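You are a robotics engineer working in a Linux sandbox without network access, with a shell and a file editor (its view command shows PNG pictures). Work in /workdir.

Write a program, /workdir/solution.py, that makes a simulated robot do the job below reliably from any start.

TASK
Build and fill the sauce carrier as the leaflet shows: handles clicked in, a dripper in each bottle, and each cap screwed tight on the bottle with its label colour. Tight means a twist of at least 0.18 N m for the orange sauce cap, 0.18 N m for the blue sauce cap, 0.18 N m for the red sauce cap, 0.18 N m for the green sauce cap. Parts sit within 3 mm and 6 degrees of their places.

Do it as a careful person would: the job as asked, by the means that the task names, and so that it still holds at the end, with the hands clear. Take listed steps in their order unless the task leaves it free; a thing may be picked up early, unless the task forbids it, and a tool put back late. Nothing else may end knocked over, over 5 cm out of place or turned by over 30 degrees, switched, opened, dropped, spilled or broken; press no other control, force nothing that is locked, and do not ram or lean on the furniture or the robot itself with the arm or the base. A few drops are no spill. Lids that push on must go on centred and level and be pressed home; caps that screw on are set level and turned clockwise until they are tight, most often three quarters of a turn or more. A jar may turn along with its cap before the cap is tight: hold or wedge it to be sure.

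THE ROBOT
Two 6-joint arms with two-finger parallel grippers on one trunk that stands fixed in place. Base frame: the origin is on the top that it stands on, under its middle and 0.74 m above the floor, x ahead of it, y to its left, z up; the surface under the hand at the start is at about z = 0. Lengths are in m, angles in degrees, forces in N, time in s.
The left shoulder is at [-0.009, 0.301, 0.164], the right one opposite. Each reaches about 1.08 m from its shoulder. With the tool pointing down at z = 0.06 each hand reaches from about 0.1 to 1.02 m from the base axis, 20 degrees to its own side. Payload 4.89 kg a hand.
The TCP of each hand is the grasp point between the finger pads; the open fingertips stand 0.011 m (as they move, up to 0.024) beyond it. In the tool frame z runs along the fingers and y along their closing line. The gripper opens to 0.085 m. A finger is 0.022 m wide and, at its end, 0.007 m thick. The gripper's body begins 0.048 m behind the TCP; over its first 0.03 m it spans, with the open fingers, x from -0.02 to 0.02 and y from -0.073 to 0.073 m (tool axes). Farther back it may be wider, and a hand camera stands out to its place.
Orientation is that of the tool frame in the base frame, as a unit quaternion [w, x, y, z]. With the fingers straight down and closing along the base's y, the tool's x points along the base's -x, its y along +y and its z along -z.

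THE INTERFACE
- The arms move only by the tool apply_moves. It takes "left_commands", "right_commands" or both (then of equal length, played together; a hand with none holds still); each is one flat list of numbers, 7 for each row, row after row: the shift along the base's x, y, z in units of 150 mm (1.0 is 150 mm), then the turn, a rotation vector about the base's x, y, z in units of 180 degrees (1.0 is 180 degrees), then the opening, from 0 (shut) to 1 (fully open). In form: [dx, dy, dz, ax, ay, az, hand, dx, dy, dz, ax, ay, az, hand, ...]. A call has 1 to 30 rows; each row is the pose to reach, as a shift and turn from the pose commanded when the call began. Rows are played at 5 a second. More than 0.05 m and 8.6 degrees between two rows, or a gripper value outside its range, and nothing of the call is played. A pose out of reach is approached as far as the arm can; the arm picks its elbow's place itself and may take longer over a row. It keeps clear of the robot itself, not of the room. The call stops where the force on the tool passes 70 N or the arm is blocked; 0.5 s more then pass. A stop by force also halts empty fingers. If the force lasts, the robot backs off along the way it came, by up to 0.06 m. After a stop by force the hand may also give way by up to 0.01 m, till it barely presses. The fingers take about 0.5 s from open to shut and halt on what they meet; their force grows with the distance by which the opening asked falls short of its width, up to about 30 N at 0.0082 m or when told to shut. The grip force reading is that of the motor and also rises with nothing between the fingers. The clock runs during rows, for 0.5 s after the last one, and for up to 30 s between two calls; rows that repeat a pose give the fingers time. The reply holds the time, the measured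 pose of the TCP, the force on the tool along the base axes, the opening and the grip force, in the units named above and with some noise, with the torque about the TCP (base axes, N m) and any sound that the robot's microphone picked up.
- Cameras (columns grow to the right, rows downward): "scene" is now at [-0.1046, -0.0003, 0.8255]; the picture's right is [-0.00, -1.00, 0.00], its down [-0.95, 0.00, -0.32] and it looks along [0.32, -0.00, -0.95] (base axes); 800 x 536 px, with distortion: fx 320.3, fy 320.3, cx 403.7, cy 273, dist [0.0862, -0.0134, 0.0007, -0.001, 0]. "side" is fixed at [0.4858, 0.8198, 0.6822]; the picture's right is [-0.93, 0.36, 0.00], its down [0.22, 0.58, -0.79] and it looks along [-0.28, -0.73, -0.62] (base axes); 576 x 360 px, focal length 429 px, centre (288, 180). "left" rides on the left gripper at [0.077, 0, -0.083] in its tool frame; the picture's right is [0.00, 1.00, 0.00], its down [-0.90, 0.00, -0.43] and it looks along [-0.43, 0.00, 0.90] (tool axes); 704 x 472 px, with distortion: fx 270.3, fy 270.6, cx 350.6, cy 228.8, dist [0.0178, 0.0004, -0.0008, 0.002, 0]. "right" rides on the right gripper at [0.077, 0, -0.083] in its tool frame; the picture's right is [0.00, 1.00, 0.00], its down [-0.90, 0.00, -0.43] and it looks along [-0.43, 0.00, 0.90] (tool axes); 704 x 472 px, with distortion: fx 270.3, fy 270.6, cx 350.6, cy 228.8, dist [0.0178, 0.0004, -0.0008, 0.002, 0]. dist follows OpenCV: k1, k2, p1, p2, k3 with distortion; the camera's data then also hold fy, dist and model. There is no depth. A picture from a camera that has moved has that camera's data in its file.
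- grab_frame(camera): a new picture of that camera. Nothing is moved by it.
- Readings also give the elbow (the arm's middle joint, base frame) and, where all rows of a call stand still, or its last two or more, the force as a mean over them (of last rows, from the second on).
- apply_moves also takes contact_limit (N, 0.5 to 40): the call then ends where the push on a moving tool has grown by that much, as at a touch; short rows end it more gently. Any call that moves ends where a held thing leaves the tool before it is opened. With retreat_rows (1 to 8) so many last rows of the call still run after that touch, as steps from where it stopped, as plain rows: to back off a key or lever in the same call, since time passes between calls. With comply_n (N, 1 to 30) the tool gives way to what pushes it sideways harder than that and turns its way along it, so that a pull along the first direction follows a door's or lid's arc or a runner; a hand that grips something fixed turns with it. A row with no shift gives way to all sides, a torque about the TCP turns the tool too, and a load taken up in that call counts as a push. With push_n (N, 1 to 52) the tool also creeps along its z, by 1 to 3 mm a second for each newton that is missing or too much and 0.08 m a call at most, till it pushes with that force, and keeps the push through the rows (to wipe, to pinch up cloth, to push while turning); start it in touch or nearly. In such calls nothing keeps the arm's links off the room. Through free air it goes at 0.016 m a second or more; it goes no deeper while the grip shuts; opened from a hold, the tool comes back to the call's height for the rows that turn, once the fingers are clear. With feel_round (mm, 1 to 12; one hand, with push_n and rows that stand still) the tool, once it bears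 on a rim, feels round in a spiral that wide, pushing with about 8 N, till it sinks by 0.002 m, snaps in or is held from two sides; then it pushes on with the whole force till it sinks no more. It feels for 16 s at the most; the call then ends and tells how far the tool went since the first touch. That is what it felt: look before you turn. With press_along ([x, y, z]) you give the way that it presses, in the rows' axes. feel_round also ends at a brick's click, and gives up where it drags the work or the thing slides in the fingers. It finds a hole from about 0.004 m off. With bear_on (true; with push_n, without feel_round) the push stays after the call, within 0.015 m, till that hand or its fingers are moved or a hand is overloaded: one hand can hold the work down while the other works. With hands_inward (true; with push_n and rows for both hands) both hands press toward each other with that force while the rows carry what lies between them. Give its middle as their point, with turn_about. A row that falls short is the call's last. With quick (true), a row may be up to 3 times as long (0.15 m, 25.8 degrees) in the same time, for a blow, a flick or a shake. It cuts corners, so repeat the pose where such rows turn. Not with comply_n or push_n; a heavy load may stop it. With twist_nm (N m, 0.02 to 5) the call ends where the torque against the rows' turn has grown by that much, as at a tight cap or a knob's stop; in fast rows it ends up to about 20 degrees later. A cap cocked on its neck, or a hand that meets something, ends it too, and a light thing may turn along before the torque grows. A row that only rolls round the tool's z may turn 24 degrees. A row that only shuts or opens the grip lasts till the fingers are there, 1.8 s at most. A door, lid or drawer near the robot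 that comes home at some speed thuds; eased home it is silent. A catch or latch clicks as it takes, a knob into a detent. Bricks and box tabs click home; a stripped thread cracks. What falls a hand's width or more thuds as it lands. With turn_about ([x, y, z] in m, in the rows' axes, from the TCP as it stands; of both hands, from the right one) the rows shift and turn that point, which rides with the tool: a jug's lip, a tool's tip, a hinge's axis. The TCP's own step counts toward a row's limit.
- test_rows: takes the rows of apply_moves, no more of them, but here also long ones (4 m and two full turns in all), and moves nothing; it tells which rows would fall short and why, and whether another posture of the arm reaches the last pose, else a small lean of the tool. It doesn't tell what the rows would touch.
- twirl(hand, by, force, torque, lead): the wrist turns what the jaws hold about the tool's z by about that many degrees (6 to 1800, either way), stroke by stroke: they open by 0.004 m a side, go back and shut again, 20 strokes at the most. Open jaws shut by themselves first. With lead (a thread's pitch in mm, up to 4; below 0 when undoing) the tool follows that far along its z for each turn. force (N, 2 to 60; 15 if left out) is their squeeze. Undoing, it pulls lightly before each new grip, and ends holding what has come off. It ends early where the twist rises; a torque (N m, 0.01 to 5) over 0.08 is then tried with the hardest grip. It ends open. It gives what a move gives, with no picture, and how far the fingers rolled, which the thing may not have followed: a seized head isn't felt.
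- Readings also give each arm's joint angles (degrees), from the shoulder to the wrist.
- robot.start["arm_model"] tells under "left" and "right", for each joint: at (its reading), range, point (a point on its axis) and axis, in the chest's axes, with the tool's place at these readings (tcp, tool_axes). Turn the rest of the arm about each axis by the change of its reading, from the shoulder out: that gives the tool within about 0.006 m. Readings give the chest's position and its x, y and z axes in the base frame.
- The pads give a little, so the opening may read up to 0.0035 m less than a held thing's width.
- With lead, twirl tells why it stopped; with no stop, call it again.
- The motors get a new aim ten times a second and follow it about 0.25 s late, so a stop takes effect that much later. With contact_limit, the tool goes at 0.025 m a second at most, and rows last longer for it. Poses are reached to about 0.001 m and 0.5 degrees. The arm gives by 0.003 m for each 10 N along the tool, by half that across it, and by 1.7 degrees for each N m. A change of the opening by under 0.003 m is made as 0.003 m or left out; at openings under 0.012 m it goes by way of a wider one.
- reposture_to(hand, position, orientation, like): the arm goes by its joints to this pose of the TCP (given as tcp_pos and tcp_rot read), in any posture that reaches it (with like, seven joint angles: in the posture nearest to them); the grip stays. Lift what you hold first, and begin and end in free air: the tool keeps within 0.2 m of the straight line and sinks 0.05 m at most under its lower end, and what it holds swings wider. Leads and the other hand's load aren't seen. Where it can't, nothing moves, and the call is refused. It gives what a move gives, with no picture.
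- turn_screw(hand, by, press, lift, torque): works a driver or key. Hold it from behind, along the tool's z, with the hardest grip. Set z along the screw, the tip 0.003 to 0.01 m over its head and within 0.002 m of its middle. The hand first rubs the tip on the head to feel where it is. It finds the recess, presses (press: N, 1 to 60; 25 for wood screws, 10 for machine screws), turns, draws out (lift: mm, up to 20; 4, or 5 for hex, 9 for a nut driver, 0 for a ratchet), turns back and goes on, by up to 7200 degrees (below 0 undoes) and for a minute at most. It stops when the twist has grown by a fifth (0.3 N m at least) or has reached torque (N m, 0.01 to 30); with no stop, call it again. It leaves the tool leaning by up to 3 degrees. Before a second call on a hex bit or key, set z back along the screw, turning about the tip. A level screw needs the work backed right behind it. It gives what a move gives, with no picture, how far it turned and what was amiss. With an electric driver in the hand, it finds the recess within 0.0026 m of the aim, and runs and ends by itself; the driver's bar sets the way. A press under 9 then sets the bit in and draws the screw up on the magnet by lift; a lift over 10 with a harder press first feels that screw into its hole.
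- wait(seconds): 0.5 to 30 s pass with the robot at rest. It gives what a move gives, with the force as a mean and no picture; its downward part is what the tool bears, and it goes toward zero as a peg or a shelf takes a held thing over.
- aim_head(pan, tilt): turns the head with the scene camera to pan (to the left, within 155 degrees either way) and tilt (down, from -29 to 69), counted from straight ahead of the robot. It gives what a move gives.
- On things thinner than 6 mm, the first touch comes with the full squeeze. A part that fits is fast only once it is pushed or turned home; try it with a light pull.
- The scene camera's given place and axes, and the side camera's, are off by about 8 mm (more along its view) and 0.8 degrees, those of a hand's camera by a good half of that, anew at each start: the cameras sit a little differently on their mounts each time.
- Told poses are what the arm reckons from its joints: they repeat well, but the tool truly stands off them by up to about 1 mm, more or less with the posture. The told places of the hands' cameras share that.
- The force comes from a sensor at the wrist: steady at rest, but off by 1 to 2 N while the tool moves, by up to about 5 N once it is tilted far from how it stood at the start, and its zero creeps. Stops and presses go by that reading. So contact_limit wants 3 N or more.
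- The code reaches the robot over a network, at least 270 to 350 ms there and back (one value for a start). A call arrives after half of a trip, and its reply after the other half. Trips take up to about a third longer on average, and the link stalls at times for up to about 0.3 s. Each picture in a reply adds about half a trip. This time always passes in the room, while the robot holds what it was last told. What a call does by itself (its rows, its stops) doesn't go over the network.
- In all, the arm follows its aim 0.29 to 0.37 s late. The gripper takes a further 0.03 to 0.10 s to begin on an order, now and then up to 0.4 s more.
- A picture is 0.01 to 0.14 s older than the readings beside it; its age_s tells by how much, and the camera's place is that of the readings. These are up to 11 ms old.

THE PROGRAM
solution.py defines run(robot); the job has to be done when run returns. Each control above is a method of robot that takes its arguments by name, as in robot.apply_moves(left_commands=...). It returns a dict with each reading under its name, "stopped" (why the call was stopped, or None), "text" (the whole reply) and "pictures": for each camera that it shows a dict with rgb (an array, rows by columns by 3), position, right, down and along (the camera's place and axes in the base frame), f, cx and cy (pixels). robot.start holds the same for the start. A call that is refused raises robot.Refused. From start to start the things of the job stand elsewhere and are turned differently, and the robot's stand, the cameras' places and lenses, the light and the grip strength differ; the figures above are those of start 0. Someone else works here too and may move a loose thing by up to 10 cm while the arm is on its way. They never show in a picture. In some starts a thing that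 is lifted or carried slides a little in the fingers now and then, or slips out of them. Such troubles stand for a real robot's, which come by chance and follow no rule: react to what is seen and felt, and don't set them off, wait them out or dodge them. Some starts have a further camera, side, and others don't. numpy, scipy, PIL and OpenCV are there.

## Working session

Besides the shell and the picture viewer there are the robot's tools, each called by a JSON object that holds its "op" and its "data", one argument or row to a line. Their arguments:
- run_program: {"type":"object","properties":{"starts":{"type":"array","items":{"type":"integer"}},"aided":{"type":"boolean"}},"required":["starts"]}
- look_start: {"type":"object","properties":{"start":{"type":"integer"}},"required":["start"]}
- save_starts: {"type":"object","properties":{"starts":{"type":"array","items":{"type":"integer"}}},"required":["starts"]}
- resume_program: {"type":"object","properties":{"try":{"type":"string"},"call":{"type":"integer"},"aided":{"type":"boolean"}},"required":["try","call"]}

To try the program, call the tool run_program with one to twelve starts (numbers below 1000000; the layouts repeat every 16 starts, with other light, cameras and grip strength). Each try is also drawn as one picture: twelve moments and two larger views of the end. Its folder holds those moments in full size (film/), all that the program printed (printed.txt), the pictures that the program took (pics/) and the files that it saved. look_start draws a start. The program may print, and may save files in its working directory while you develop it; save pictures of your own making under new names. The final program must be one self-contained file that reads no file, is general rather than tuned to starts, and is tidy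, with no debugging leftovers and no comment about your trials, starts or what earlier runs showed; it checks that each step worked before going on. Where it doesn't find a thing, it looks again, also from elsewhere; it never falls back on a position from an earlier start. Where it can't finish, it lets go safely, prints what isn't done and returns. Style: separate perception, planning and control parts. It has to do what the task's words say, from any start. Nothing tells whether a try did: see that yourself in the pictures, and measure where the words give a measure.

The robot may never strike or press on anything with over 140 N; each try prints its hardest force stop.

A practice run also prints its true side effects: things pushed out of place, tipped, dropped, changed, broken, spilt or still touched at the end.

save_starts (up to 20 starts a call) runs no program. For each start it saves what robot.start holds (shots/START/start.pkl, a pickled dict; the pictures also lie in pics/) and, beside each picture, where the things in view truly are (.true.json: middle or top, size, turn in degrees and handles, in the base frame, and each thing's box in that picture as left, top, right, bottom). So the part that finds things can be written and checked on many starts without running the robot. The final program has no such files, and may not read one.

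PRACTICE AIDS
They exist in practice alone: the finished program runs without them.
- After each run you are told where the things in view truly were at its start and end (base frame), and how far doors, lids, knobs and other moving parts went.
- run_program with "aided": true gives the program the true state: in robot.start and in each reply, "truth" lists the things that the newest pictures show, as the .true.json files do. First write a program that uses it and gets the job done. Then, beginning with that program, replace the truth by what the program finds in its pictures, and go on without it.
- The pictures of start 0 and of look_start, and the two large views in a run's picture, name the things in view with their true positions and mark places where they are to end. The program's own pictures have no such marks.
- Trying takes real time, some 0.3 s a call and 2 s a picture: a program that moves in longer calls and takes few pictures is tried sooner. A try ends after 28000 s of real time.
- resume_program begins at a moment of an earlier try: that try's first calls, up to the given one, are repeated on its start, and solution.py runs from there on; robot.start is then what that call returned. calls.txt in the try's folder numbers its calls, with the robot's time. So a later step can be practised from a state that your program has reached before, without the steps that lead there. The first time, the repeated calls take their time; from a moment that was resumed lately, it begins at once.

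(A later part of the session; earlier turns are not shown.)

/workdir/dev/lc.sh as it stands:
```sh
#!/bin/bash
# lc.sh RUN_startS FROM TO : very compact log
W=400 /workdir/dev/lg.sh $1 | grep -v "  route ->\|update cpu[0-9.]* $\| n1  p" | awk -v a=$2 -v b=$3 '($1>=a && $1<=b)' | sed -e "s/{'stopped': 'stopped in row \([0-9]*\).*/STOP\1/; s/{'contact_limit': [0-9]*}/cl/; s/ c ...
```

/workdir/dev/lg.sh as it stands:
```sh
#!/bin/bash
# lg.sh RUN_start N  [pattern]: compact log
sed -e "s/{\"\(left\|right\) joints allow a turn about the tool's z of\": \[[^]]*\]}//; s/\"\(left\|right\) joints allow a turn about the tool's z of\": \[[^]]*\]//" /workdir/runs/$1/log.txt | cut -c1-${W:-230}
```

{"op": "run_program", "data": {
  "starts": [208,210,212,213,214,215,217,218,219,220,221,223],
  "aided": true
}}

```text
start 208: the program ran to its end; ended at 1973 s after 815 calls; force stops 0; side effects: none; picture: runs/033_start208/film.png
truly, at the start (base frame, m): sauce carrier base middle [0.23, -0.019, 0.036], turned -34.0 degrees; notched side slat middle [0.406, 0.3, 0.032], turned -90.0 degrees; notched side slat middle [0.348, 0.3, 0.032], turned -90.0 degrees; divider middle [0.286, 0.388, 0.032], turned -90.0 degrees; divider middle [0.286, 0.3, 0.032], turned -90.0 degrees; divider middle [0.286, 0.212, 0.032], turned -90.0 degrees; comeback sauce bottle middle [0.25, -0.36, 0.075], turned -90.0 degrees; white dripper middle [0.39, -0.21, 0.015], turned -90.0 degrees; ranch sauce bottle middle [0.39, -0.36, 0.075], turned -90.0 degrees; white dripper middle [0.32, -0.21, 0.015], turned -90.0 degrees; hot pepper sauce bottle middle [-0.048, -0.181, 0.023], turned 44.0 degrees; white dripper middle [0.25, -0.21, 0.015], turned -90.0 degrees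; green tomato sauce bottle middle [0.32, -0.36, 0.075], turned -90.0 degrees; white dripper middle [0.18, -0.21, 0.015], turned -90.0 degrees; wire carrier handle middle [0.206, 0.36, 0.041], turned 0.0 degrees; wire carrier handle middle [0.206, 0.24, 0.041], turned 0.0 degrees
truly, at the end (base frame, m): sauce carrier base middle [0.231, -0.017, 0.036], turned -48.0 degrees; notched side slat middle [0.254, 0.002, 0.04], turned -48.0 degrees; notched side slat middle [0.208, -0.038, 0.04], turned -48.0 degrees; divider middle [0.193, 0.024, 0.04], turned -139.0 degrees; divider middle [0.269, -0.061, 0.04], turned -139.0 degrees; divider middle [0.23, -0.018, 0.04], turned -139.0 degrees; comeback sauce bottle middle [0.174, 0.047, 0.083], turned -166.0 degrees; white dripper middle [0.174, 0.046, 0.156], turned 150.0 degrees; ranch sauce bottle middle [0.212, 0.005, 0.083], turned -150.0 degrees; white dripper middle [0.212, 0.005, 0.156], turned 180.0 degrees; hot pepper sauce bottle middle [0.25, -0.038, 0.083], turned 20.0 degrees; white dripper middle [0.25, -0.038, 0.156], turned 166.0 degrees; green tomato sauce bottle middle [0.288, -0.081, 0.083], turned -154.0 degrees; white dripper middle [0.288, -0.08, 0.156], turned 160.0 degrees; wire carrier handle middle [0.317, -0.112, 0.089], turned -48.0 degrees; wire carrier handle middle [0.146, 0.078, 0.089], turned 132.0 degrees
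168 Setback: the divider slipped out of the fingers.
815 The carrier is built and filled.
calls 815 sim 1973 cpu 398

start 210: the program ran to its end; ended at 1766 s after 766 calls; force stops 0; side effects: none; picture: runs/033_start210/film.png
truly, at the start (base frame, m): sauce carrier base middle [0.309, 0.59, 0.036], turned -91.0 degrees; notched side slat middle [0.405, 0.9, 0.032], turned -90.0 degrees; notched side slat middle [0.347, 0.9, 0.032], turned -90.0 degrees; divider middle [0.285, 0.988, 0.032], turned -90.0 degrees; divider middle [0.285, 0.9, 0.032], turned -90.0 degrees; divider middle [0.285, 0.812, 0.032], turned -90.0 degrees; comeback sauce bottle middle [0.251, 0.24, 0.075], turned -90.0 degrees; white dripper middle [0.391, 0.389, 0.015], turned -90.0 degrees; ranch sauce bottle middle [0.391, 0.239, 0.075], turned -90.0 degrees; white dripper middle [0.321, 0.39, 0.015], turned -90.0 degrees; hot pepper sauce bottle middle [0.039, 0.13, 0.023], turned 169.0 degrees; white dripper middle [0.251, 0.39, 0.015], turned -90.0 degrees; green tomato sauce bottle middle [0.321, 0.24, 0.075], turned -90.0 degrees; white dripper middle [0.181, 0.39, 0.015], turned -90.0 degrees; wire carrier handle middle [0.205, 0.96, 0.041], turned 0.0 degrees; wire carrier handle middle [0.205, 0.84, 0.041], turned 0.0 degrees
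truly, at the end (base frame, m): sauce carrier base middle [0.31, 0.592, 0.036], turned -91.0 degrees; notched side slat middle [0.34, 0.59, 0.04], turned -92.0 degrees; notched side slat middle [0.279, 0.592, 0.04], turned -91.0 degrees; divider middle [0.309, 0.533, 0.04], turned 179.0 degrees; divider middle [0.311, 0.648, 0.04], turned 178.0 degrees; divider middle [0.31, 0.592, 0.04], turned 179.0 degrees; comeback sauce bottle middle [0.312, 0.677, 0.083], turned -139.0 degrees; ranch sauce bottle middle [0.312, 0.62, 0.083], turned -143.0 degrees; hot pepper sauce bottle middle [0.31, 0.563, 0.083], turned -21.0 degrees; green tomato sauce bottle middle [0.308, 0.506, 0.083], turned -162.0 degrees; wire carrier handle middle [0.308, 0.464, 0.089], turned -92.0 degrees; wire carrier handle middle [0.314, 0.72, 0.089], turned -91.0 degrees; orange sauce cap middle [0.312, 0.677, 0.155], turned 23.0 degrees; blue sauce cap middle [0.312, 0.62, 0.155], turned 50.0 degrees; red sauce cap middle [0.31, 0.563, 0.155], turned -4.0 degrees; green sauce cap middle [0.308, 0.506, 0.155], turned -78.0 degrees
766 The carrier is built and filled.
calls 766 sim 1766 cpu 279

start 212: the program ran to its end; ended at 2480 s after 983 calls; force stops 1, the hardest at 70 N; side effects: none; picture: runs/033_start212/film.png
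truly, at the start (base frame, m): sauce carrier base middle [0.237, 0.013, 0.036], turned 163.0 degrees; notched side slat middle [0.406, 0.3, 0.032], turned -90.0 degrees; notched side slat middle [0.348, 0.3, 0.032], turned -90.0 degrees; divider middle [0.286, 0.388, 0.032], turned -90.0 degrees; divider middle [0.286, 0.3, 0.032], turned -90.0 degrees; divider middle [0.286, 0.212, 0.032], turned -90.0 degrees; comeback sauce bottle middle [0.25, -0.36, 0.075], turned -90.0 degrees; white dripper middle [0.39, -0.179, 0.014], turned 52.0 degrees; ranch sauce bottle middle [0.39, -0.36, 0.075], turned -90.0 degrees; white dripper middle [0.301, -0.176, 0.015], turned -125.0 degrees; hot pepper sauce bottle middle [0.369, -0.212, 0.026], turned 108.0 degrees; white dripper middle [0.25, -0.21, 0.015], turned -90.0 degrees; green tomato sauce bottle middle [0.32, -0.36, 0.075], turned -90.0 degrees; white dripper middle [0.18, -0.21, 0.015], turned -90.0 degrees; wire carrier handle middle [0.206, 0.36, 0.041], turned 0.0 degrees; wire carrier handle middle [0.206, 0.24, 0.041], turned 0.0 degrees
truly, at the end (base frame, m): sauce carrier base middle [0.244, -0.001, 0.036], turned 176.0 degrees; notched side slat middle [0.242, -0.032, 0.04], turned 176.0 degrees; notched side slat middle [0.246, 0.03, 0.04], turned -4.0 degrees; divider middle [0.188, 0.002, 0.04], turned -94.0 degrees; divider middle [0.301, -0.004, 0.04], turned -94.0 degrees; divider middle [0.245, -0.001, 0.04], turned -94.0 degrees; comeback sauce bottle middle [0.329, -0.006, 0.083], turned -148.0 degrees; white dripper middle [0.16, 0.005, 0.156], turned -156.0 degrees; ranch sauce bottle middle [0.273, -0.002, 0.083], turned -153.0 degrees; white dripper middle [0.329, -0.006, 0.156],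 turned 116.0 degrees; hot pepper sauce bottle middle [0.216, 0.001, 0.083], turned -76.0 degrees; white dripper middle [0.273, -0.002, 0.156], turned 162.0 degrees; green tomato sauce bottle middle [0.16, 0.005, 0.083], turned -150.0 degrees; white dripper middle [0.216, 0.001, 0.156], turned 152.0 degrees; wire carrier handle middle [0.117, 0.008, 0.089], turned -4.0 degrees; wire carrier handle middle [0.372, -0.009, 0.089], turned -4.0 degrees
65 Setback: the slat slipped out of the fingers.
226 Setback: the bottle slipped out of the fingers.
316 Setback: the right arm stopped in row 2 (right hand): the force on the tool passed its limit at 70 N (the read
334 Setback: the fingers did not close on the dripper.
468 Setback: it can't find: dripper.
470 Setback: the right arm does not see the dripper where it was.
521 Setback: the left arm does not see the dripper where it was.
521 Setback: no hand can bring the green dripper.
523 Setback: no hand can bring the green dripper.
554 Setback: the left arm does not see the dripper where it was.
983 The carrier is built and filled.
calls 983 sim 2480 cpu 603

start 213: the program ran to its end; ended at 1509 s after 645 calls; force stops 0; side effects: none; picture: runs/033_start213/film.png
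truly, at the start (base frame, m): sauce carrier base middle [0.32, 0.119, 0.036], turned -20.0 degrees; notched side slat middle [0.455, 0.45, 0.032], turned -90.0 degrees; notched side slat middle [0.397, 0.45, 0.032], turned -90.0 degrees; divider middle [0.335, 0.538, 0.032], turned -90.0 degrees; divider middle [0.335, 0.45, 0.032], turned -90.0 degrees; divider middle [0.335, 0.362, 0.032], turned -90.0 degrees; comeback sauce bottle middle [0.3, -0.21, 0.075], turned -90.0 degrees; white dripper middle [0.44, -0.06, 0.015], turned -90.0 degrees; ranch sauce bottle middle [0.44, -0.21, 0.075], turned -90.0 degrees; white dripper middle [0.37, -0.06, 0.015], turned -90.0 degrees; hot pepper sauce bottle middle [0.095, -0.091, 0.071], turned 65.0 degrees; white dripper middle [0.3, -0.06, 0.015], turned -90.0 degrees; green tomato sauce bottle middle [0.37, -0.21, 0.075], turned -90.0 degrees; white dripper middle [0.23, -0.06, 0.015], turned -90.0 degrees; wire carrier handle middle [0.255, 0.51, 0.041], turned 0.0 degrees; wire carrier handle middle [0.255, 0.39, 0.041], turned 0.0 degrees
truly, at the end (base frame, m): sauce carrier base middle [0.322, 0.119, 0.036], turned -21.0 degrees; notched side slat middle [0.311, 0.091, 0.04], turned 160.0 degrees; notched side slat middle [0.332, 0.148, 0.04], turned 159.0 degrees; divider middle [0.374, 0.1, 0.04], turned -111.0 degrees; divider middle [0.268, 0.139, 0.04], turned -111.0 degrees; divider middle [0.321, 0.119, 0.04], turned -111.0 degrees; comeback sauce bottle middle [0.242, 0.149, 0.083], turned 177.0 degrees; white dripper middle [0.349, 0.108, 0.156], turned 159.0 degrees; ranch sauce bottle middle [0.295, 0.13, 0.083], turned 174.0 degrees; white dripper middle [0.401, 0.089, 0.156], turned 177.0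 degrees; hot pepper sauce bottle middle [0.349, 0.108, 0.083], turned -19.0 degrees; white dripper middle [0.242, 0.148, 0.156], turned 168.0 degrees; green tomato sauce bottle middle [0.401, 0.089, 0.083], turned 175.0 degrees; white dripper middle [0.295, 0.129, 0.156], turned 178.0 degrees; wire carrier handle middle [0.442, 0.074, 0.089], turned -21.0 degrees; wire carrier handle middle [0.202, 0.164, 0.089], turned -21.0 degrees
645 The carrier is built and filled.
calls 645 sim 1509 cpu 198

start 214: the program ran to its end; ended at 1755 s after 734 calls; force stops 0; side effects: none; picture: runs/033_start214/film.png
truly, at the start (base frame, m): sauce carrier base middle [0.304, 0.518, 0.036], turned -158.0 degrees; notched side slat middle [0.454, 0.843, 0.032], turned -91.0 degrees; notched side slat middle [0.396, 0.843, 0.032], turned -91.0 degrees; divider middle [0.335, 0.932, 0.032], turned -91.0 degrees; divider middle [0.334, 0.844, 0.032], turned -91.0 degrees; divider middle [0.333, 0.756, 0.032], turned -91.0 degrees; comeback sauce bottle middle [0.3, 0.19, 0.075], turned -90.0 degrees; white dripper middle [0.44, 0.34, 0.015], turned -90.0 degrees; ranch sauce bottle middle [0.44, 0.19, 0.075], turned -90.0 degrees; white dripper middle [0.37, 0.34, 0.015], turned -90.0 degrees; hot pepper sauce bottle middle [0.243, 0.105, 0.071], turned -89.0 degrees; white dripper middle [0.3, 0.34, 0.015], turned -90.0 degrees; green tomato sauce bottle middle [0.37, 0.19, 0.075], turned -90.0 degrees; white dripper middle [0.23, 0.34, 0.015], turned -90.0 degrees; wire carrier handle middle [0.255, 0.905, 0.041], turned -1.0 degrees; wire carrier handle middle [0.253, 0.785, 0.041], turned -1.0 degrees
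truly, at the end (base frame, m): sauce carrier base middle [0.325, 0.54, 0.036], turned 160.0 degrees; notched side slat middle [0.314, 0.511, 0.04], turned -20.0 degrees; notched side slat middle [0.336, 0.569, 0.04], turned -20.0 degrees; divider middle [0.271, 0.56, 0.04], turned -110.0 degrees; divider middle [0.38, 0.521, 0.04], turned -110.0 degrees; divider middle [0.326, 0.54, 0.04], turned -110.0 degrees; comeback sauce bottle middle [0.407, 0.512, 0.083], turned -176.0 degrees; white dripper middle [0.245, 0.568, 0.156], turned -177.0 degrees; ranch sauce bottle middle [0.352, 0.53, 0.083], turned -157.0 degrees; white dripper middle [0.299, 0.55, 0.156], turned -161.0 degrees; hot pepper sauce bottle middle [0.299, 0.55, 0.083], turned -109.0 degrees; white dripper middle [0.407, 0.511, 0.156], turned 145.0 degrees; green tomato sauce bottle middle [0.245, 0.569, 0.083], turned -165.0 degrees; wire carrier handle middle [0.205, 0.584, 0.089], turned -20.0 degrees; wire carrier handle middle [0.446, 0.497, 0.089], turned -20.0 degrees; orange sauce cap middle [0.407, 0.512, 0.155], turned -5.0 degrees
46 Setback: the slat slipped out of the fingers.
333 Setback: the fingers did not close on the dripper.
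734 The carrier is built and filled.
calls 734 sim 1755 cpu 387

start 215: the program ran to its end; ended at 1648 s after 708 calls; force stops 0; side effects: none; picture: runs/033_start215/film.png
truly, at the start (base frame, m): sauce carrier base middle [0.312, 0.162, 0.036], turned -180.0 degrees; notched side slat middle [0.455, 0.45, 0.032], turned -90.0 degrees; notched side slat middle [0.397, 0.45, 0.032], turned -90.0 degrees; divider middle [0.335, 0.45, 0.032], turned -90.0 degrees; divider middle [0.335, 0.362, 0.032], turned -90.0 degrees; comeback sauce bottle middle [0.3, -0.21, 0.075], turned -90.0 degrees; white dripper middle [0.44, -0.06, 0.015], turned -90.0 degrees; ranch sauce bottle middle [0.44, -0.21, 0.075], turned -90.0 degrees; white dripper middle [0.37, -0.06, 0.015], turned -90.0 degrees; hot pepper sauce bottle middle [0.045, -0.095, 0.071], turned 179.0 degrees; white dripper middle [0.3, -0.06, 0.015], turned -90.0 degrees; green tomato sauce bottle middle [0.37, -0.21, 0.075], turned -90.0 degrees; white dripper middle [0.23, -0.06, 0.015], turned -90.0 degrees; wire carrier handle middle [0.255, 0.39, 0.041], turned 0.0 degrees; orange sauce cap middle [0.37, -0.135, 0.019], turned -90.0 degrees; blue sauce cap middle [0.076, -0.168, 0.015], turned -59.0 degrees
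truly, at the end (base frame, m): sauce carrier base middle [0.312, 0.164, 0.036], turned 180.0 degrees; notched side slat middle [0.312, 0.195, 0.04], turned 180.0 degrees; notched side slat middle [0.312, 0.133, 0.04], turned 180.0 degrees; divider middle [0.255, 0.164, 0.04], turned -90.0 degrees; divider middle [0.312, 0.164, 0.04], turned -90.0 degrees; divider middle [0.368, 0.163, 0.04], turned -90.0 degrees; comeback sauce bottle middle [0.397, 0.165, 0.083], turned -174.0 degrees; white dripper middle [0.282, 0.164, 0.156], turned -179.0 degrees; ranch sauce bottle middle [0.34, 0.164, 0.083], turned 139.0 degrees; white dripper middle [0.226, 0.164, 0.156], turned 144.0 degrees; hot pepper sauce bottle middle [0.282, 0.164, 0.083], turned 37.0 degrees; white dripper middle [0.34, 0.164, 0.156], turned 132.0 degrees; green tomato sauce bottle middle [0.226, 0.165, 0.083], turned 162.0 degrees; white dripper middle [0.397, 0.165, 0.156], turned 148.0 degrees; wire carrier handle middle [0.184, 0.164, 0.089], turned -180.0 degrees; wire carrier handle middle [0.44, 0.164, 0.089], turned -1.0 degrees
99 Setback: the divider slipped out of the fingers.
259 Setback: the fingers did not close on the dripper.
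708 The carrier is built and filled.
calls 708 sim 1648 cpu 324

start 217: the program ran to its end; ended at 1646 s after 745 calls; force stops 0; side effects: none; picture: runs/033_start217/film.png
truly, at the start (base frame, m): sauce carrier base middle [0.309, 0.582, 0.036], turned 18.0 degrees; notched side slat middle [0.455, 0.85, 0.032], turned -90.0 degrees; notched side slat middle [0.397, 0.85, 0.032], turned -90.0 degrees; divider middle [0.335, 0.938, 0.032], turned -90.0 degrees; divider middle [0.335, 0.85, 0.032], turned -90.0 degrees; divider middle [0.335, 0.762, 0.032], turned -90.0 degrees; comeback sauce bottle middle [0.3, 0.19, 0.075], turned -90.0 degrees; white dripper middle [0.44, 0.34, 0.015], turned -90.0 degrees; ranch sauce bottle middle [0.44, 0.19, 0.075], turned -90.0 degrees; white dripper middle [0.37, 0.34, 0.015], turned -90.0 degrees; hot pepper sauce bottle middle [0.1, 0.165, 0.071], turned 31.0 degrees; white dripper middle [0.3, 0.34, 0.015], turned -90.0 degrees; green tomato sauce bottle middle [0.37, 0.19, 0.075], turned -90.0 degrees; white dripper middle [0.23, 0.34, 0.015], turned -90.0 degrees; wire carrier handle middle [0.255, 0.91, 0.041], turned 0.0 degrees; wire carrier handle middle [0.255, 0.79, 0.041], turned 0.0 degrees
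truly, at the end (base frame, m): sauce carrier base middle [0.338, 0.59, 0.036], turned 4.0 degrees; notched side slat middle [0.336, 0.621, 0.04], turned -176.0 degrees; notched side slat middle [0.34, 0.559, 0.04], turned 4.0 degrees; divider middle [0.338, 0.59, 0.04], turned -86.0 degrees; divider middle [0.395, 0.595, 0.04], turned -86.0 degrees; divider middle [0.281, 0.586, 0.04], turned -86.0 degrees; comeback sauce bottle middle [0.253, 0.584, 0.083], turned -139.0 degrees; white dripper middle [0.253, 0.584, 0.156], turned -170.0 degrees; ranch sauce bottle middle [0.31, 0.588, 0.083], turned -149.0 degrees; white dripper middle [0.423, 0.597, 0.156], turned 167.0 degrees; hot pepper sauce bottle middle [0.366, 0.592, 0.083], turned 4.0 degrees; white dripper middle [0.31, 0.588, 0.156], turned 171.0 degrees; green tomato sauce bottle middle [0.423, 0.597, 0.083], turned -158.0 degrees; white dripper middle [0.366, 0.592, 0.156], turned -173.0 degrees; wire carrier handle middle [0.21, 0.582, 0.089], turned 4.0 degrees; wire carrier handle middle [0.466, 0.6, 0.089], turned 4.0 degrees
745 The carrier is built and filled.
calls 745 sim 1646 cpu 264

start 218: the program ran to its end; ended at 1950 s after 805 calls; force stops 0; side effects: none; picture: runs/033_start218/film.png
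truly, at the start (base frame, m): sauce carrier base middle [0.333, 0.497, 0.036], turned -111.0 degrees; notched side slat middle [0.405, 0.8, 0.032], turned -90.0 degrees; notched side slat middle [0.347, 0.8, 0.032], turned -90.0 degrees; divider middle [0.285, 0.888, 0.032], turned -90.0 degrees; divider middle [0.285, 0.8, 0.032], turned -90.0 degrees; divider middle [0.285, 0.712, 0.032], turned -90.0 degrees; comeback sauce bottle middle [0.25, 0.14, 0.075], turned -90.0 degrees; white dripper middle [0.39, 0.29, 0.015], turned -90.0 degrees; ranch sauce bottle middle [0.39, 0.14, 0.075], turned -90.0 degrees; white dripper middle [0.32, 0.29, 0.015], turned -90.0 degrees; hot pepper sauce bottle middle [0.079, 0.103, 0.071], turned -165.0 degrees; white dripper middle [0.25, 0.29, 0.015], turned -90.0 degrees; green tomato sauce bottle middle [0.32, 0.14, 0.075], turned -90.0 degrees; white dripper middle [0.18, 0.29, 0.015], turned -90.0 degrees; wire carrier handle middle [0.205, 0.86, 0.041], turned 0.0 degrees; wire carrier handle middle [0.205, 0.74, 0.041], turned 0.0 degrees
truly, at the end (base frame, m): sauce carrier base middle [0.334, 0.498, 0.036], turned -111.0 degrees; notched side slat middle [0.361, 0.487, 0.04], turned -111.0 degrees; notched side slat middle [0.304, 0.509, 0.04], turned -111.0 degrees; divider middle [0.354, 0.551, 0.04], turned 159.0 degrees; divider middle [0.332, 0.498, 0.04], turned 159.0 degrees; divider middle [0.312, 0.445, 0.04], turned 159.0 degrees; comeback sauce bottle middle [0.365, 0.578, 0.083], turned -123.0 degrees; white dripper middle [0.323, 0.471, 0.156], turned -172.0 degrees; ranch sauce bottle middle [0.344, 0.525, 0.083], turned 179.0 degrees; white dripper middle [0.365, 0.578, 0.156], turned -155.0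 degrees; hot pepper sauce bottle middle [0.323, 0.471, 0.083], turned 172.0 degrees; white dripper middle [0.344, 0.524, 0.156], turned 118.0 degrees; green tomato sauce bottle middle [0.303, 0.419, 0.083], turned -160.0 degrees; white dripper middle [0.303, 0.418, 0.156], turned 169.0 degrees; wire carrier handle middle [0.288, 0.379, 0.089], turned -111.0 degrees; wire carrier handle middle [0.38, 0.618, 0.089], turned 69.0 degrees
160 Setback: the divider slipped out of the fingers.
218 Setback: the bottle slipped out of the fingers.
805 The carrier is built and filled.
calls 805 sim 1949 cpu 379

start 219: the program ran to its end; ended at 1649 s after 708 calls; force stops 0; side effects: none; picture: runs/033_start219/film.png
truly, at the start (base frame, m): sauce carrier base middle [0.332, 0.155, 0.036], turned -91.0 degrees; notched side slat middle [0.455, 0.45, 0.032], turned -90.0 degrees; notched side slat middle [0.397, 0.45, 0.032], turned -90.0 degrees; divider middle [0.335, 0.538, 0.032], turned -90.0 degrees; divider middle [0.335, 0.45, 0.032], turned -90.0 degrees; divider middle [0.335, 0.362, 0.032], turned -90.0 degrees; comeback sauce bottle middle [0.3, -0.21, 0.075], turned -90.0 degrees; white dripper middle [0.44, -0.06, 0.015], turned -90.0 degrees; ranch sauce bottle middle [0.44, -0.21, 0.075], turned -90.0 degrees; white dripper middle [0.37, -0.06, 0.015], turned -90.0 degrees; hot pepper sauce bottle middle [0.084, -0.145, 0.071], turned -16.0 degrees; white dripper middle [0.3, -0.06, 0.015], turned -90.0 degrees; green tomato sauce bottle middle [0.37, -0.21, 0.075], turned -90.0 degrees; white dripper middle [0.23, -0.06, 0.015], turned -90.0 degrees; wire carrier handle middle [0.255, 0.51, 0.041], turned 0.0 degrees;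 wire carrier handle middle [0.255, 0.39, 0.041], turned 0.0 degrees
truly, at the end (base frame, m): sauce carrier base middle [0.335, 0.157, 0.036], turned -91.0 degrees; notched side slat middle [0.304, 0.159, 0.04], turned -91.0 degrees; notched side slat middle [0.365, 0.158, 0.04], turned -91.0 degrees; divider middle [0.335, 0.102, 0.04], turned 179.0 degrees; divider middle [0.336, 0.215, 0.04], turned 179.0 degrees; divider middle [0.335, 0.158, 0.04], turned 179.0 degrees; comeback sauce bottle middle [0.337, 0.242, 0.083], turned 174.0 degrees; white dripper middle [0.332, 0.072, 0.156], turned 146.0 degrees; ranch sauce bottle middle [0.334, 0.185, 0.083], turned 176.0 degrees; white dripper middle [0.334, 0.185, 0.156], turned -179.0 degrees; hot pepper sauce bottle middle [0.334, 0.129, 0.083], turned -97.0 degrees; white dripper middle [0.337, 0.242, 0.156], turned 174.0 degrees; green tomato sauce bottle middle [0.332, 0.072, 0.083], turned 161.0 degrees; white dripper middle [0.333, 0.129, 0.156], turned 173.0 degrees; wire carrier handle middle [0.332, 0.029, 0.089], turned -91.0 degrees; wire carrier handle middle [0.338, 0.285, 0.089], turned -91.0 degrees
708 The carrier is built and filled.
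calls 708 sim 1648 cpu 251

start 220: the program ran to its end; ended at 1613 s after 732 calls; force stops 0; side effects: none; picture: runs/033_start220/film.png
truly, at the start (base frame, m): sauce carrier base middle [0.331, 0.283, 0.036], turned 178.0 degrees; notched side slat middle [0.455, 0.65, 0.032], turned -90.0 degrees; notched side slat middle [0.397, 0.65, 0.032], turned -90.0 degrees; divider middle [0.335, 0.738, 0.032], turned -90.0 degrees; divider middle [0.335, 0.65, 0.032], turned -90.0 degrees; divider middle [0.335, 0.562, 0.032], turned -90.0 degrees; comeback sauce bottle middle [0.3, -0.01, 0.075], turned -90.0 degrees; white dripper middle [0.44, 0.14, 0.015], turned -90.0 degrees; ranch sauce bottle middle [0.44, -0.01, 0.075], turned -90.0 degrees; white dripper middle [0.37, 0.14, 0.015], turned -90.0 degrees; hot pepper sauce bottle middle [0.126, -0.041, 0.071], turned 172.0 degrees; white dripper middle [0.3, 0.14, 0.015], turned -90.0 degrees; green tomato sauce bottle middle [0.37, -0.01, 0.075], turned -90.0 degrees; white dripper middle [0.23, 0.14, 0.015], turned -90.0 degrees; wire carrier handle middle [0.255, 0.71, 0.041], turned 0.0 degrees; wire carrier handle middle [0.255, 0.59, 0.041], turned 0.0 degrees
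truly, at the end (base frame, m): sauce carrier base middle [0.335, 0.27, 0.036], turned -169.0 degrees; notched side slat middle [0.341, 0.241, 0.04], turned -169.0 degrees; notched side slat middle [0.329, 0.3, 0.04], turned -169.0 degrees; divider middle [0.28, 0.26, 0.04], turned -79.0 degrees; divider middle [0.335, 0.271, 0.04], turned -79.0 degrees; divider middle [0.391, 0.282, 0.04], turned -79.0 degrees; comeback sauce bottle middle [0.418, 0.287, 0.083], turned 177.0 degrees; white dripper middle [0.306, 0.264, 0.156], turned 158.0 degrees; ranch sauce bottle middle [0.363, 0.275, 0.083], turned 174.0 degrees; white dripper middle [0.364, 0.275, 0.156], turned 176.0 degrees; hot pepper sauce bottle middle [0.307, 0.264, 0.083], turned 103.0 degrees; white dripper middle [0.418, 0.287, 0.156], turned 166.0 degrees; green tomato sauce bottle middle [0.251, 0.253, 0.083], turned 168.0 degrees; white dripper middle [0.251, 0.253, 0.156], turned 168.0 degrees; wire carrier handle middle [0.21, 0.245, 0.089], turned -168.0 degrees; wire carrier handle middle [0.461, 0.295, 0.089], turned -169.0 degrees
732 The carrier is built and filled.
calls 732 sim 1613 cpu 217

start 221: the program ran to its end; ended at 1928 s after 895 calls; force stops 0; side effects: none; picture: runs/033_start221/film.png
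truly, at the start (base frame, m): sauce carrier base middle [0.316, 0.139, 0.036], turned 163.0 degrees; notched side slat middle [0.455, 0.45, 0.032], turned -90.0 degrees; notched side slat middle [0.397, 0.45, 0.032], turned -90.0 degrees; divider middle [0.335, 0.538, 0.032], turned -90.0 degrees; divider middle [0.335, 0.45, 0.032], turned -90.0 degrees; divider middle [0.335, 0.362, 0.032], turned -90.0 degrees; comeback sauce bottle middle [0.3, -0.21, 0.075], turned -90.0 degrees; white dripper middle [0.44, -0.06, 0.015], turned -90.0 degrees; ranch sauce bottle middle [0.44, -0.21, 0.075], turned -90.0 degrees; white dripper middle [0.37, -0.06, 0.015], turned -90.0 degrees; hot pepper sauce bottle middle [0.12, -0.088, 0.071], turned 171.0 degrees; white dripper middle [0.3, -0.06, 0.015], turned -90.0 degrees; green tomato sauce bottle middle [0.37, -0.21, 0.075], turned -90.0 degrees; white dripper middle [0.23, -0.06, 0.015], turned -90.0 degrees; wire carrier handle middle [0.255, 0.51, 0.041], turned 0.0 degrees; wire carrier handle middle [0.255, 0.39, 0.041], turned 0.0 degrees
truly, at the end (base frame, m): sauce carrier base middle [0.318, 0.138, 0.036], turned 162.0 degrees; notched side slat middle [0.329, 0.167, 0.04], turned 162.0 degrees; notched side slat middle [0.309, 0.109, 0.04], turned 162.0 degrees; divider middle [0.265, 0.156, 0.04], turned -108.0 degrees; divider middle [0.374, 0.121, 0.04], turned -108.0 degrees; divider middle [0.32, 0.138, 0.04], turned -108.0 degrees; comeback sauce bottle middle [0.399, 0.112, 0.083], turned 175.0 degrees; white dripper middle [0.291, 0.146, 0.156], turned 158.0 degrees; ranch sauce bottle middle [0.345, 0.129, 0.083], turned 159.0 degrees; white dripper middle [0.237, 0.164, 0.156], turned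 176.0 degrees; hot pepper sauce bottle middle [0.291, 0.146, 0.083], turned 87.0 degrees; white dripper middle [0.399, 0.112, 0.156], turned 179.0 degrees; green tomato sauce bottle middle [0.237, 0.164, 0.083], turned 177.0 degrees; white dripper middle [0.346, 0.129, 0.156], turned 158.0 degrees; wire carrier handle middle [0.196, 0.177, 0.089], turned -18.0 degrees; wire carrier handle middle [0.44, 0.099, 0.089], turned -18.0 degrees
121 Setback: the divider slipped out of the fingers.
496 Setback: the green dripper does not go down into its place.
895 The carrier is built and filled.
calls 895 sim 1927 cpu 235

start 223: the program ran to its end; ended at 1006 s after 312 calls; force stops 0; side effects: none; picture: runs/033_start223/film.png
truly, at the start (base frame, m): sauce carrier base middle [0.306, 0.252, 0.036], turned -24.0 degrees; notched side slat middle [0.455, 0.55, 0.032], turned -90.0 degrees; notched side slat middle [0.397, 0.55, 0.032], turned -90.0 degrees; divider middle [0.335, 0.638, 0.032], turned -90.0 degrees; divider middle [0.335, 0.55, 0.032], turned -90.0 degrees; divider middle [0.335, 0.462, 0.032], turned -90.0 degrees; comeback sauce bottle middle [0.3, -0.11, 0.075], turned -90.0 degrees; white dripper middle [0.44, 0.04, 0.015], turned -90.0 degrees; ranch sauce bottle middle [0.44, -0.11, 0.075], turned -90.0 degrees; white dripper middle [0.37, 0.04, 0.015], turned -90.0 degrees; hot pepper sauce bottle middle [0.06, -0.105, 0.071], turned -103.0 degrees; white dripper middle [0.3, 0.04, 0.015], turned -90.0 degrees; green tomato sauce bottle middle [0.37, -0.11, 0.075], turned -90.0 degrees; white dripper middle [0.23, 0.04, 0.015], turned -90.0 degrees; wire carrier handle middle [0.255, 0.61, 0.041], turned 0.0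 degrees; wire carrier handle middle [0.255, 0.49, 0.041], turned 0.0 degrees
truly, at the end (base frame, m): sauce carrier base middle [0.318, 0.21, 0.036], turned -10.0 degrees; notched side slat middle [0.323, 0.24, 0.04], turned 170.0 degrees; notched side slat middle [0.313, 0.18, 0.04], turned 170.0 degrees; divider middle [0.262, 0.22, 0.04], turned -100.0 degrees; divider middle [0.318, 0.21, 0.04], turned -100.0 degrees; divider middle [0.374, 0.201, 0.04], turned -100.0 degrees; comeback sauce bottle middle [0.233, 0.226, 0.083], turned -55.0 degrees; white dripper middle [0.44, 0.04, 0.015], turned -90.0 degrees; ranch sauce bottle middle [0.676, -0.137, 0.023], turned -169.0 degrees; white dripper middle [0.37, 0.04, 0.015], turned -90.0 degrees; hot pepper sauce bottle middle [0.346, 0.206, 0.083], turned -39.0 degrees; white dripper middle [0.3, 0.04, 0.015], turned -90.0 degrees; green tomato sauce bottle middle [0.401, 0.195, 0.083], turned -55.0 degrees; white dripper middle [0.23, 0.04, 0.015], turned -90.0 degrees; wire carrier handle middle [0.255, 0.61, 0.041], turned 0.0 degrees; wire carrier handle middle [0.255, 0.49, 0.041], turned 0.0 degrees
41 Setback: the slat slipped out of the fingers.
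81 Setback: the slat slipped out of the fingers.
90 Setback: the slat slipped out of the fingers.
212 Setback: the bottle slipped out of the fingers.
300 Setback: no hand can bring the blue bottle.
302 Setback: no hand can bring the blue bottle.
304 Setback: no hand can bring the blue bottle.
305 Setback: no hand can bring the blue bottle.
306 Setback: no hand can bring the blue bottle.
307 Setback: no hand can bring the blue bottle.
308 Setback: no hand can bring the blue bottle.
309 Setback: no hand can bring the blue bottle.
312 Not done: blue bottle, orange dripper, blue dripper, red dripper, green dripper, orange cap, blue cap, red cap
calls 312 sim 1006 cpu 479
```

```bash
cd /workdir; C=150 dev/lc.sh 033_start223 200 226; grep "Setback" runs/033_start212/log.txt | cut -c1-400 | sed -n 3p
```

```text
200 mv l n8 p[233.5 225.2 248. ] w0.0 F[-0.5 -0.4 -1.3] T[ 0.05 -0.09 0.02] 
201 mv l n11 cl p[233.8 225.9 198. ] w0.0 F[-0.3 0. 0.5] T[ 0. -0.04 0.05] 
202 mv l n15 cl p[234. 225.8 178. ] w0.0 F[-0.3 0.2 1. ] T[-0.01 0.01 0.06] STOP14
203 mv l n5 p[234.3 226. 247.5] w0.0 F[ 0.5 -0.3 -1.5] T[0.03 0.04 0.03] 
203 find base bottle
203 pick_up <blue bottle [ 441.1 -109.3 4. ] y0.0 up1.00 loose> T(left w22.4 lean0 c0.53)
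203 stand_before left <blue bottle [ 441.1 -109.3 4. ] y0.0 up1.00 loose> [ -0. -0. 146.1] 0.0364
203 route [-0.29 0.22 0.33 0. -0.01 0.9 ] [-0.74 0.64 0.3 -0. 0. 1. ] [-2.9322,2.9322] 0.0364 []
204 mv l n12 p[ 440.8 -109. 220.6] w36.7 F[-0.7 0. -1.1] T[-0.01 -0.11 0.02] 
205 closeup True <blue bottle [ 440. -109.8 4. ] y0.0 up1.00 loose> moved[0.01 0.01 0. ] sup0.70 true-est[-0. -0.2 -0. ] yaw-90.0 tilt0
206 mv l n3 p[ 440.5 -109.8 190.5] w36.7 F[-0.1 -0.3 -0.2] T[ 0.03 -0.02 0.04] 
207 mv l n10 cl p[ 439.9 -110.1 149.4] w36.7 F[-0.3 0.4 -0.3] T[-0.06 -0.05 0.07] 
211 mv l n2 p[ 440.1 -110.3 149.6] w22.4 F[ 0.3 -0.1 0.7] T[-0.1 -0.01 0.02] 
212 mv l n5 p[ 439.8 -109.8 210.1] w0.0 F[-0.1 -0.2 -1.4] T[ 0.03 -0.03 0.02] STOP5
212 PRINT Setback: the bottle slipped out of the fingers.
212 recover 
213 mv l n5 p[ 439.8 -110. 280.2] w0.0 F[-0.4 -0.3 -1.3] T[ 0.07 -0.06 0.02] 
214 find base bottle
214 go_to_see [ 0.45 -0.12 0.02] 0.2400 []
214 route [-0.74 0.64 0.36 0. 0. 1.01] [-0.98 0.74 0.39 0.14 0.28 2.05] [-2.9322,2.9322] 0.0000 []
215 mv l n8 p[ 400.3 -205.6 324.2] w0.0 F[-0.3 -0.1 -1.7] T[ 0.11 -0.08 0.06] 
216 go_to_see [0.45 0. 0.02] 0.2400 [[ 0.35 -0.3 0.39]]
216 route [-0.98 0.74 0.39 0.14 0.28 2.05] [-0.59 0.56 0.34 0. 0. 1.63] [-2.9322,2.9322] 0.0000 []
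217 mv l n8 p[450.5 0.1 260.1] w0.0 F[-0.3 -0.4 -0.9] T[ 0.05 -0.05 0.04] 
218 go_to_see [ 0.45 -0.12 0.02] 0.2400 [[ 0.35 -0.3 0.39],[ 0.41 -0.07 0.35]]
218 route [-0.58 0.56 0.34 0. -0. 1.63] [-0.89 0.78 0.31 0.25 0.2 2.48] [-2.9322,2.9322] 0.0000 []
219 mv l n2 p[451.6 0.3 271.8] w0.0 F[ 0.3 -0.1 -1. ] T[0.02 0.02 0.03] 
220 mv l n7 p[ 449.6 -194.1 248. ] w0.0 F[-0.1 -0.9 -0.7] T[ 0.17 -0.03 0.04] 
221 go_to_see [ 0.33 -0.28 0.02] 0.2400 [[ 0.35 -0.3 0.39],[ 0.41 -0.07 0.35],[ 0.45 -0.3 0.31]]
221 route [-0.89 0.78 0.31 0.25 0.2 2.48] [-1.14 0.63 0.31 -0.26 0.18 0.59] [-2.9322,2.9322] 0.0000 []
222 mv l n18 p[ 266.1 -242.8 248.6] w0.0 F[ 1.1 -0.5 -1.1] T[0.04 0.1 0. ] 
223 go_to_see [ 0.49 -0.36 0.02] 0.2400 [[ 0.35 -0.3 0.39],[ 0.41 -0.07 0.35],[ 0.45 -0.3 0.31],[ 0.17 -0.19 0.31]]
223 route [-1.14 0.63 0.32 -0.26 0.18 0.59] [-0.75 0.81 0.31 -0.07 -0.31 -1.33] [-2.9322,2.9322] 0.0000 []
224 mv l n14 p[ 527.7 -295.9 248.6] w0.0 F[ 0.7 0.4 -0.9] T[-0.12 0.1 0.01] 
225 go_to_see [ 0.41 -0.12 0.02] 0.2400 [[ 0.35 -0.3 0.39],[ 0.41 -0.07 0.35],[ 0.45 -0.3 0.31],[ 0.17 -0.19 0.31]]
225 route [-0.75 0.81 0.31 -0.07 -0.31 -1.34] [-0.79 0.63 0.42 0. -0. -2.88] [-2.9322,2.9322] 0.0000 []
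226 mv l n14 p[ 409.9 -120.2 339.5] w0.0 F[-0.4 -1.2 -0.6] T[ 0.2 -0.07 0.04] 
316 771 PRINT Setback: the right arm stopped in row 2 (right hand): the force on the tool passed its limit at 70 N (the readings are from after the stop); the commanded pose is now the measured one.
```

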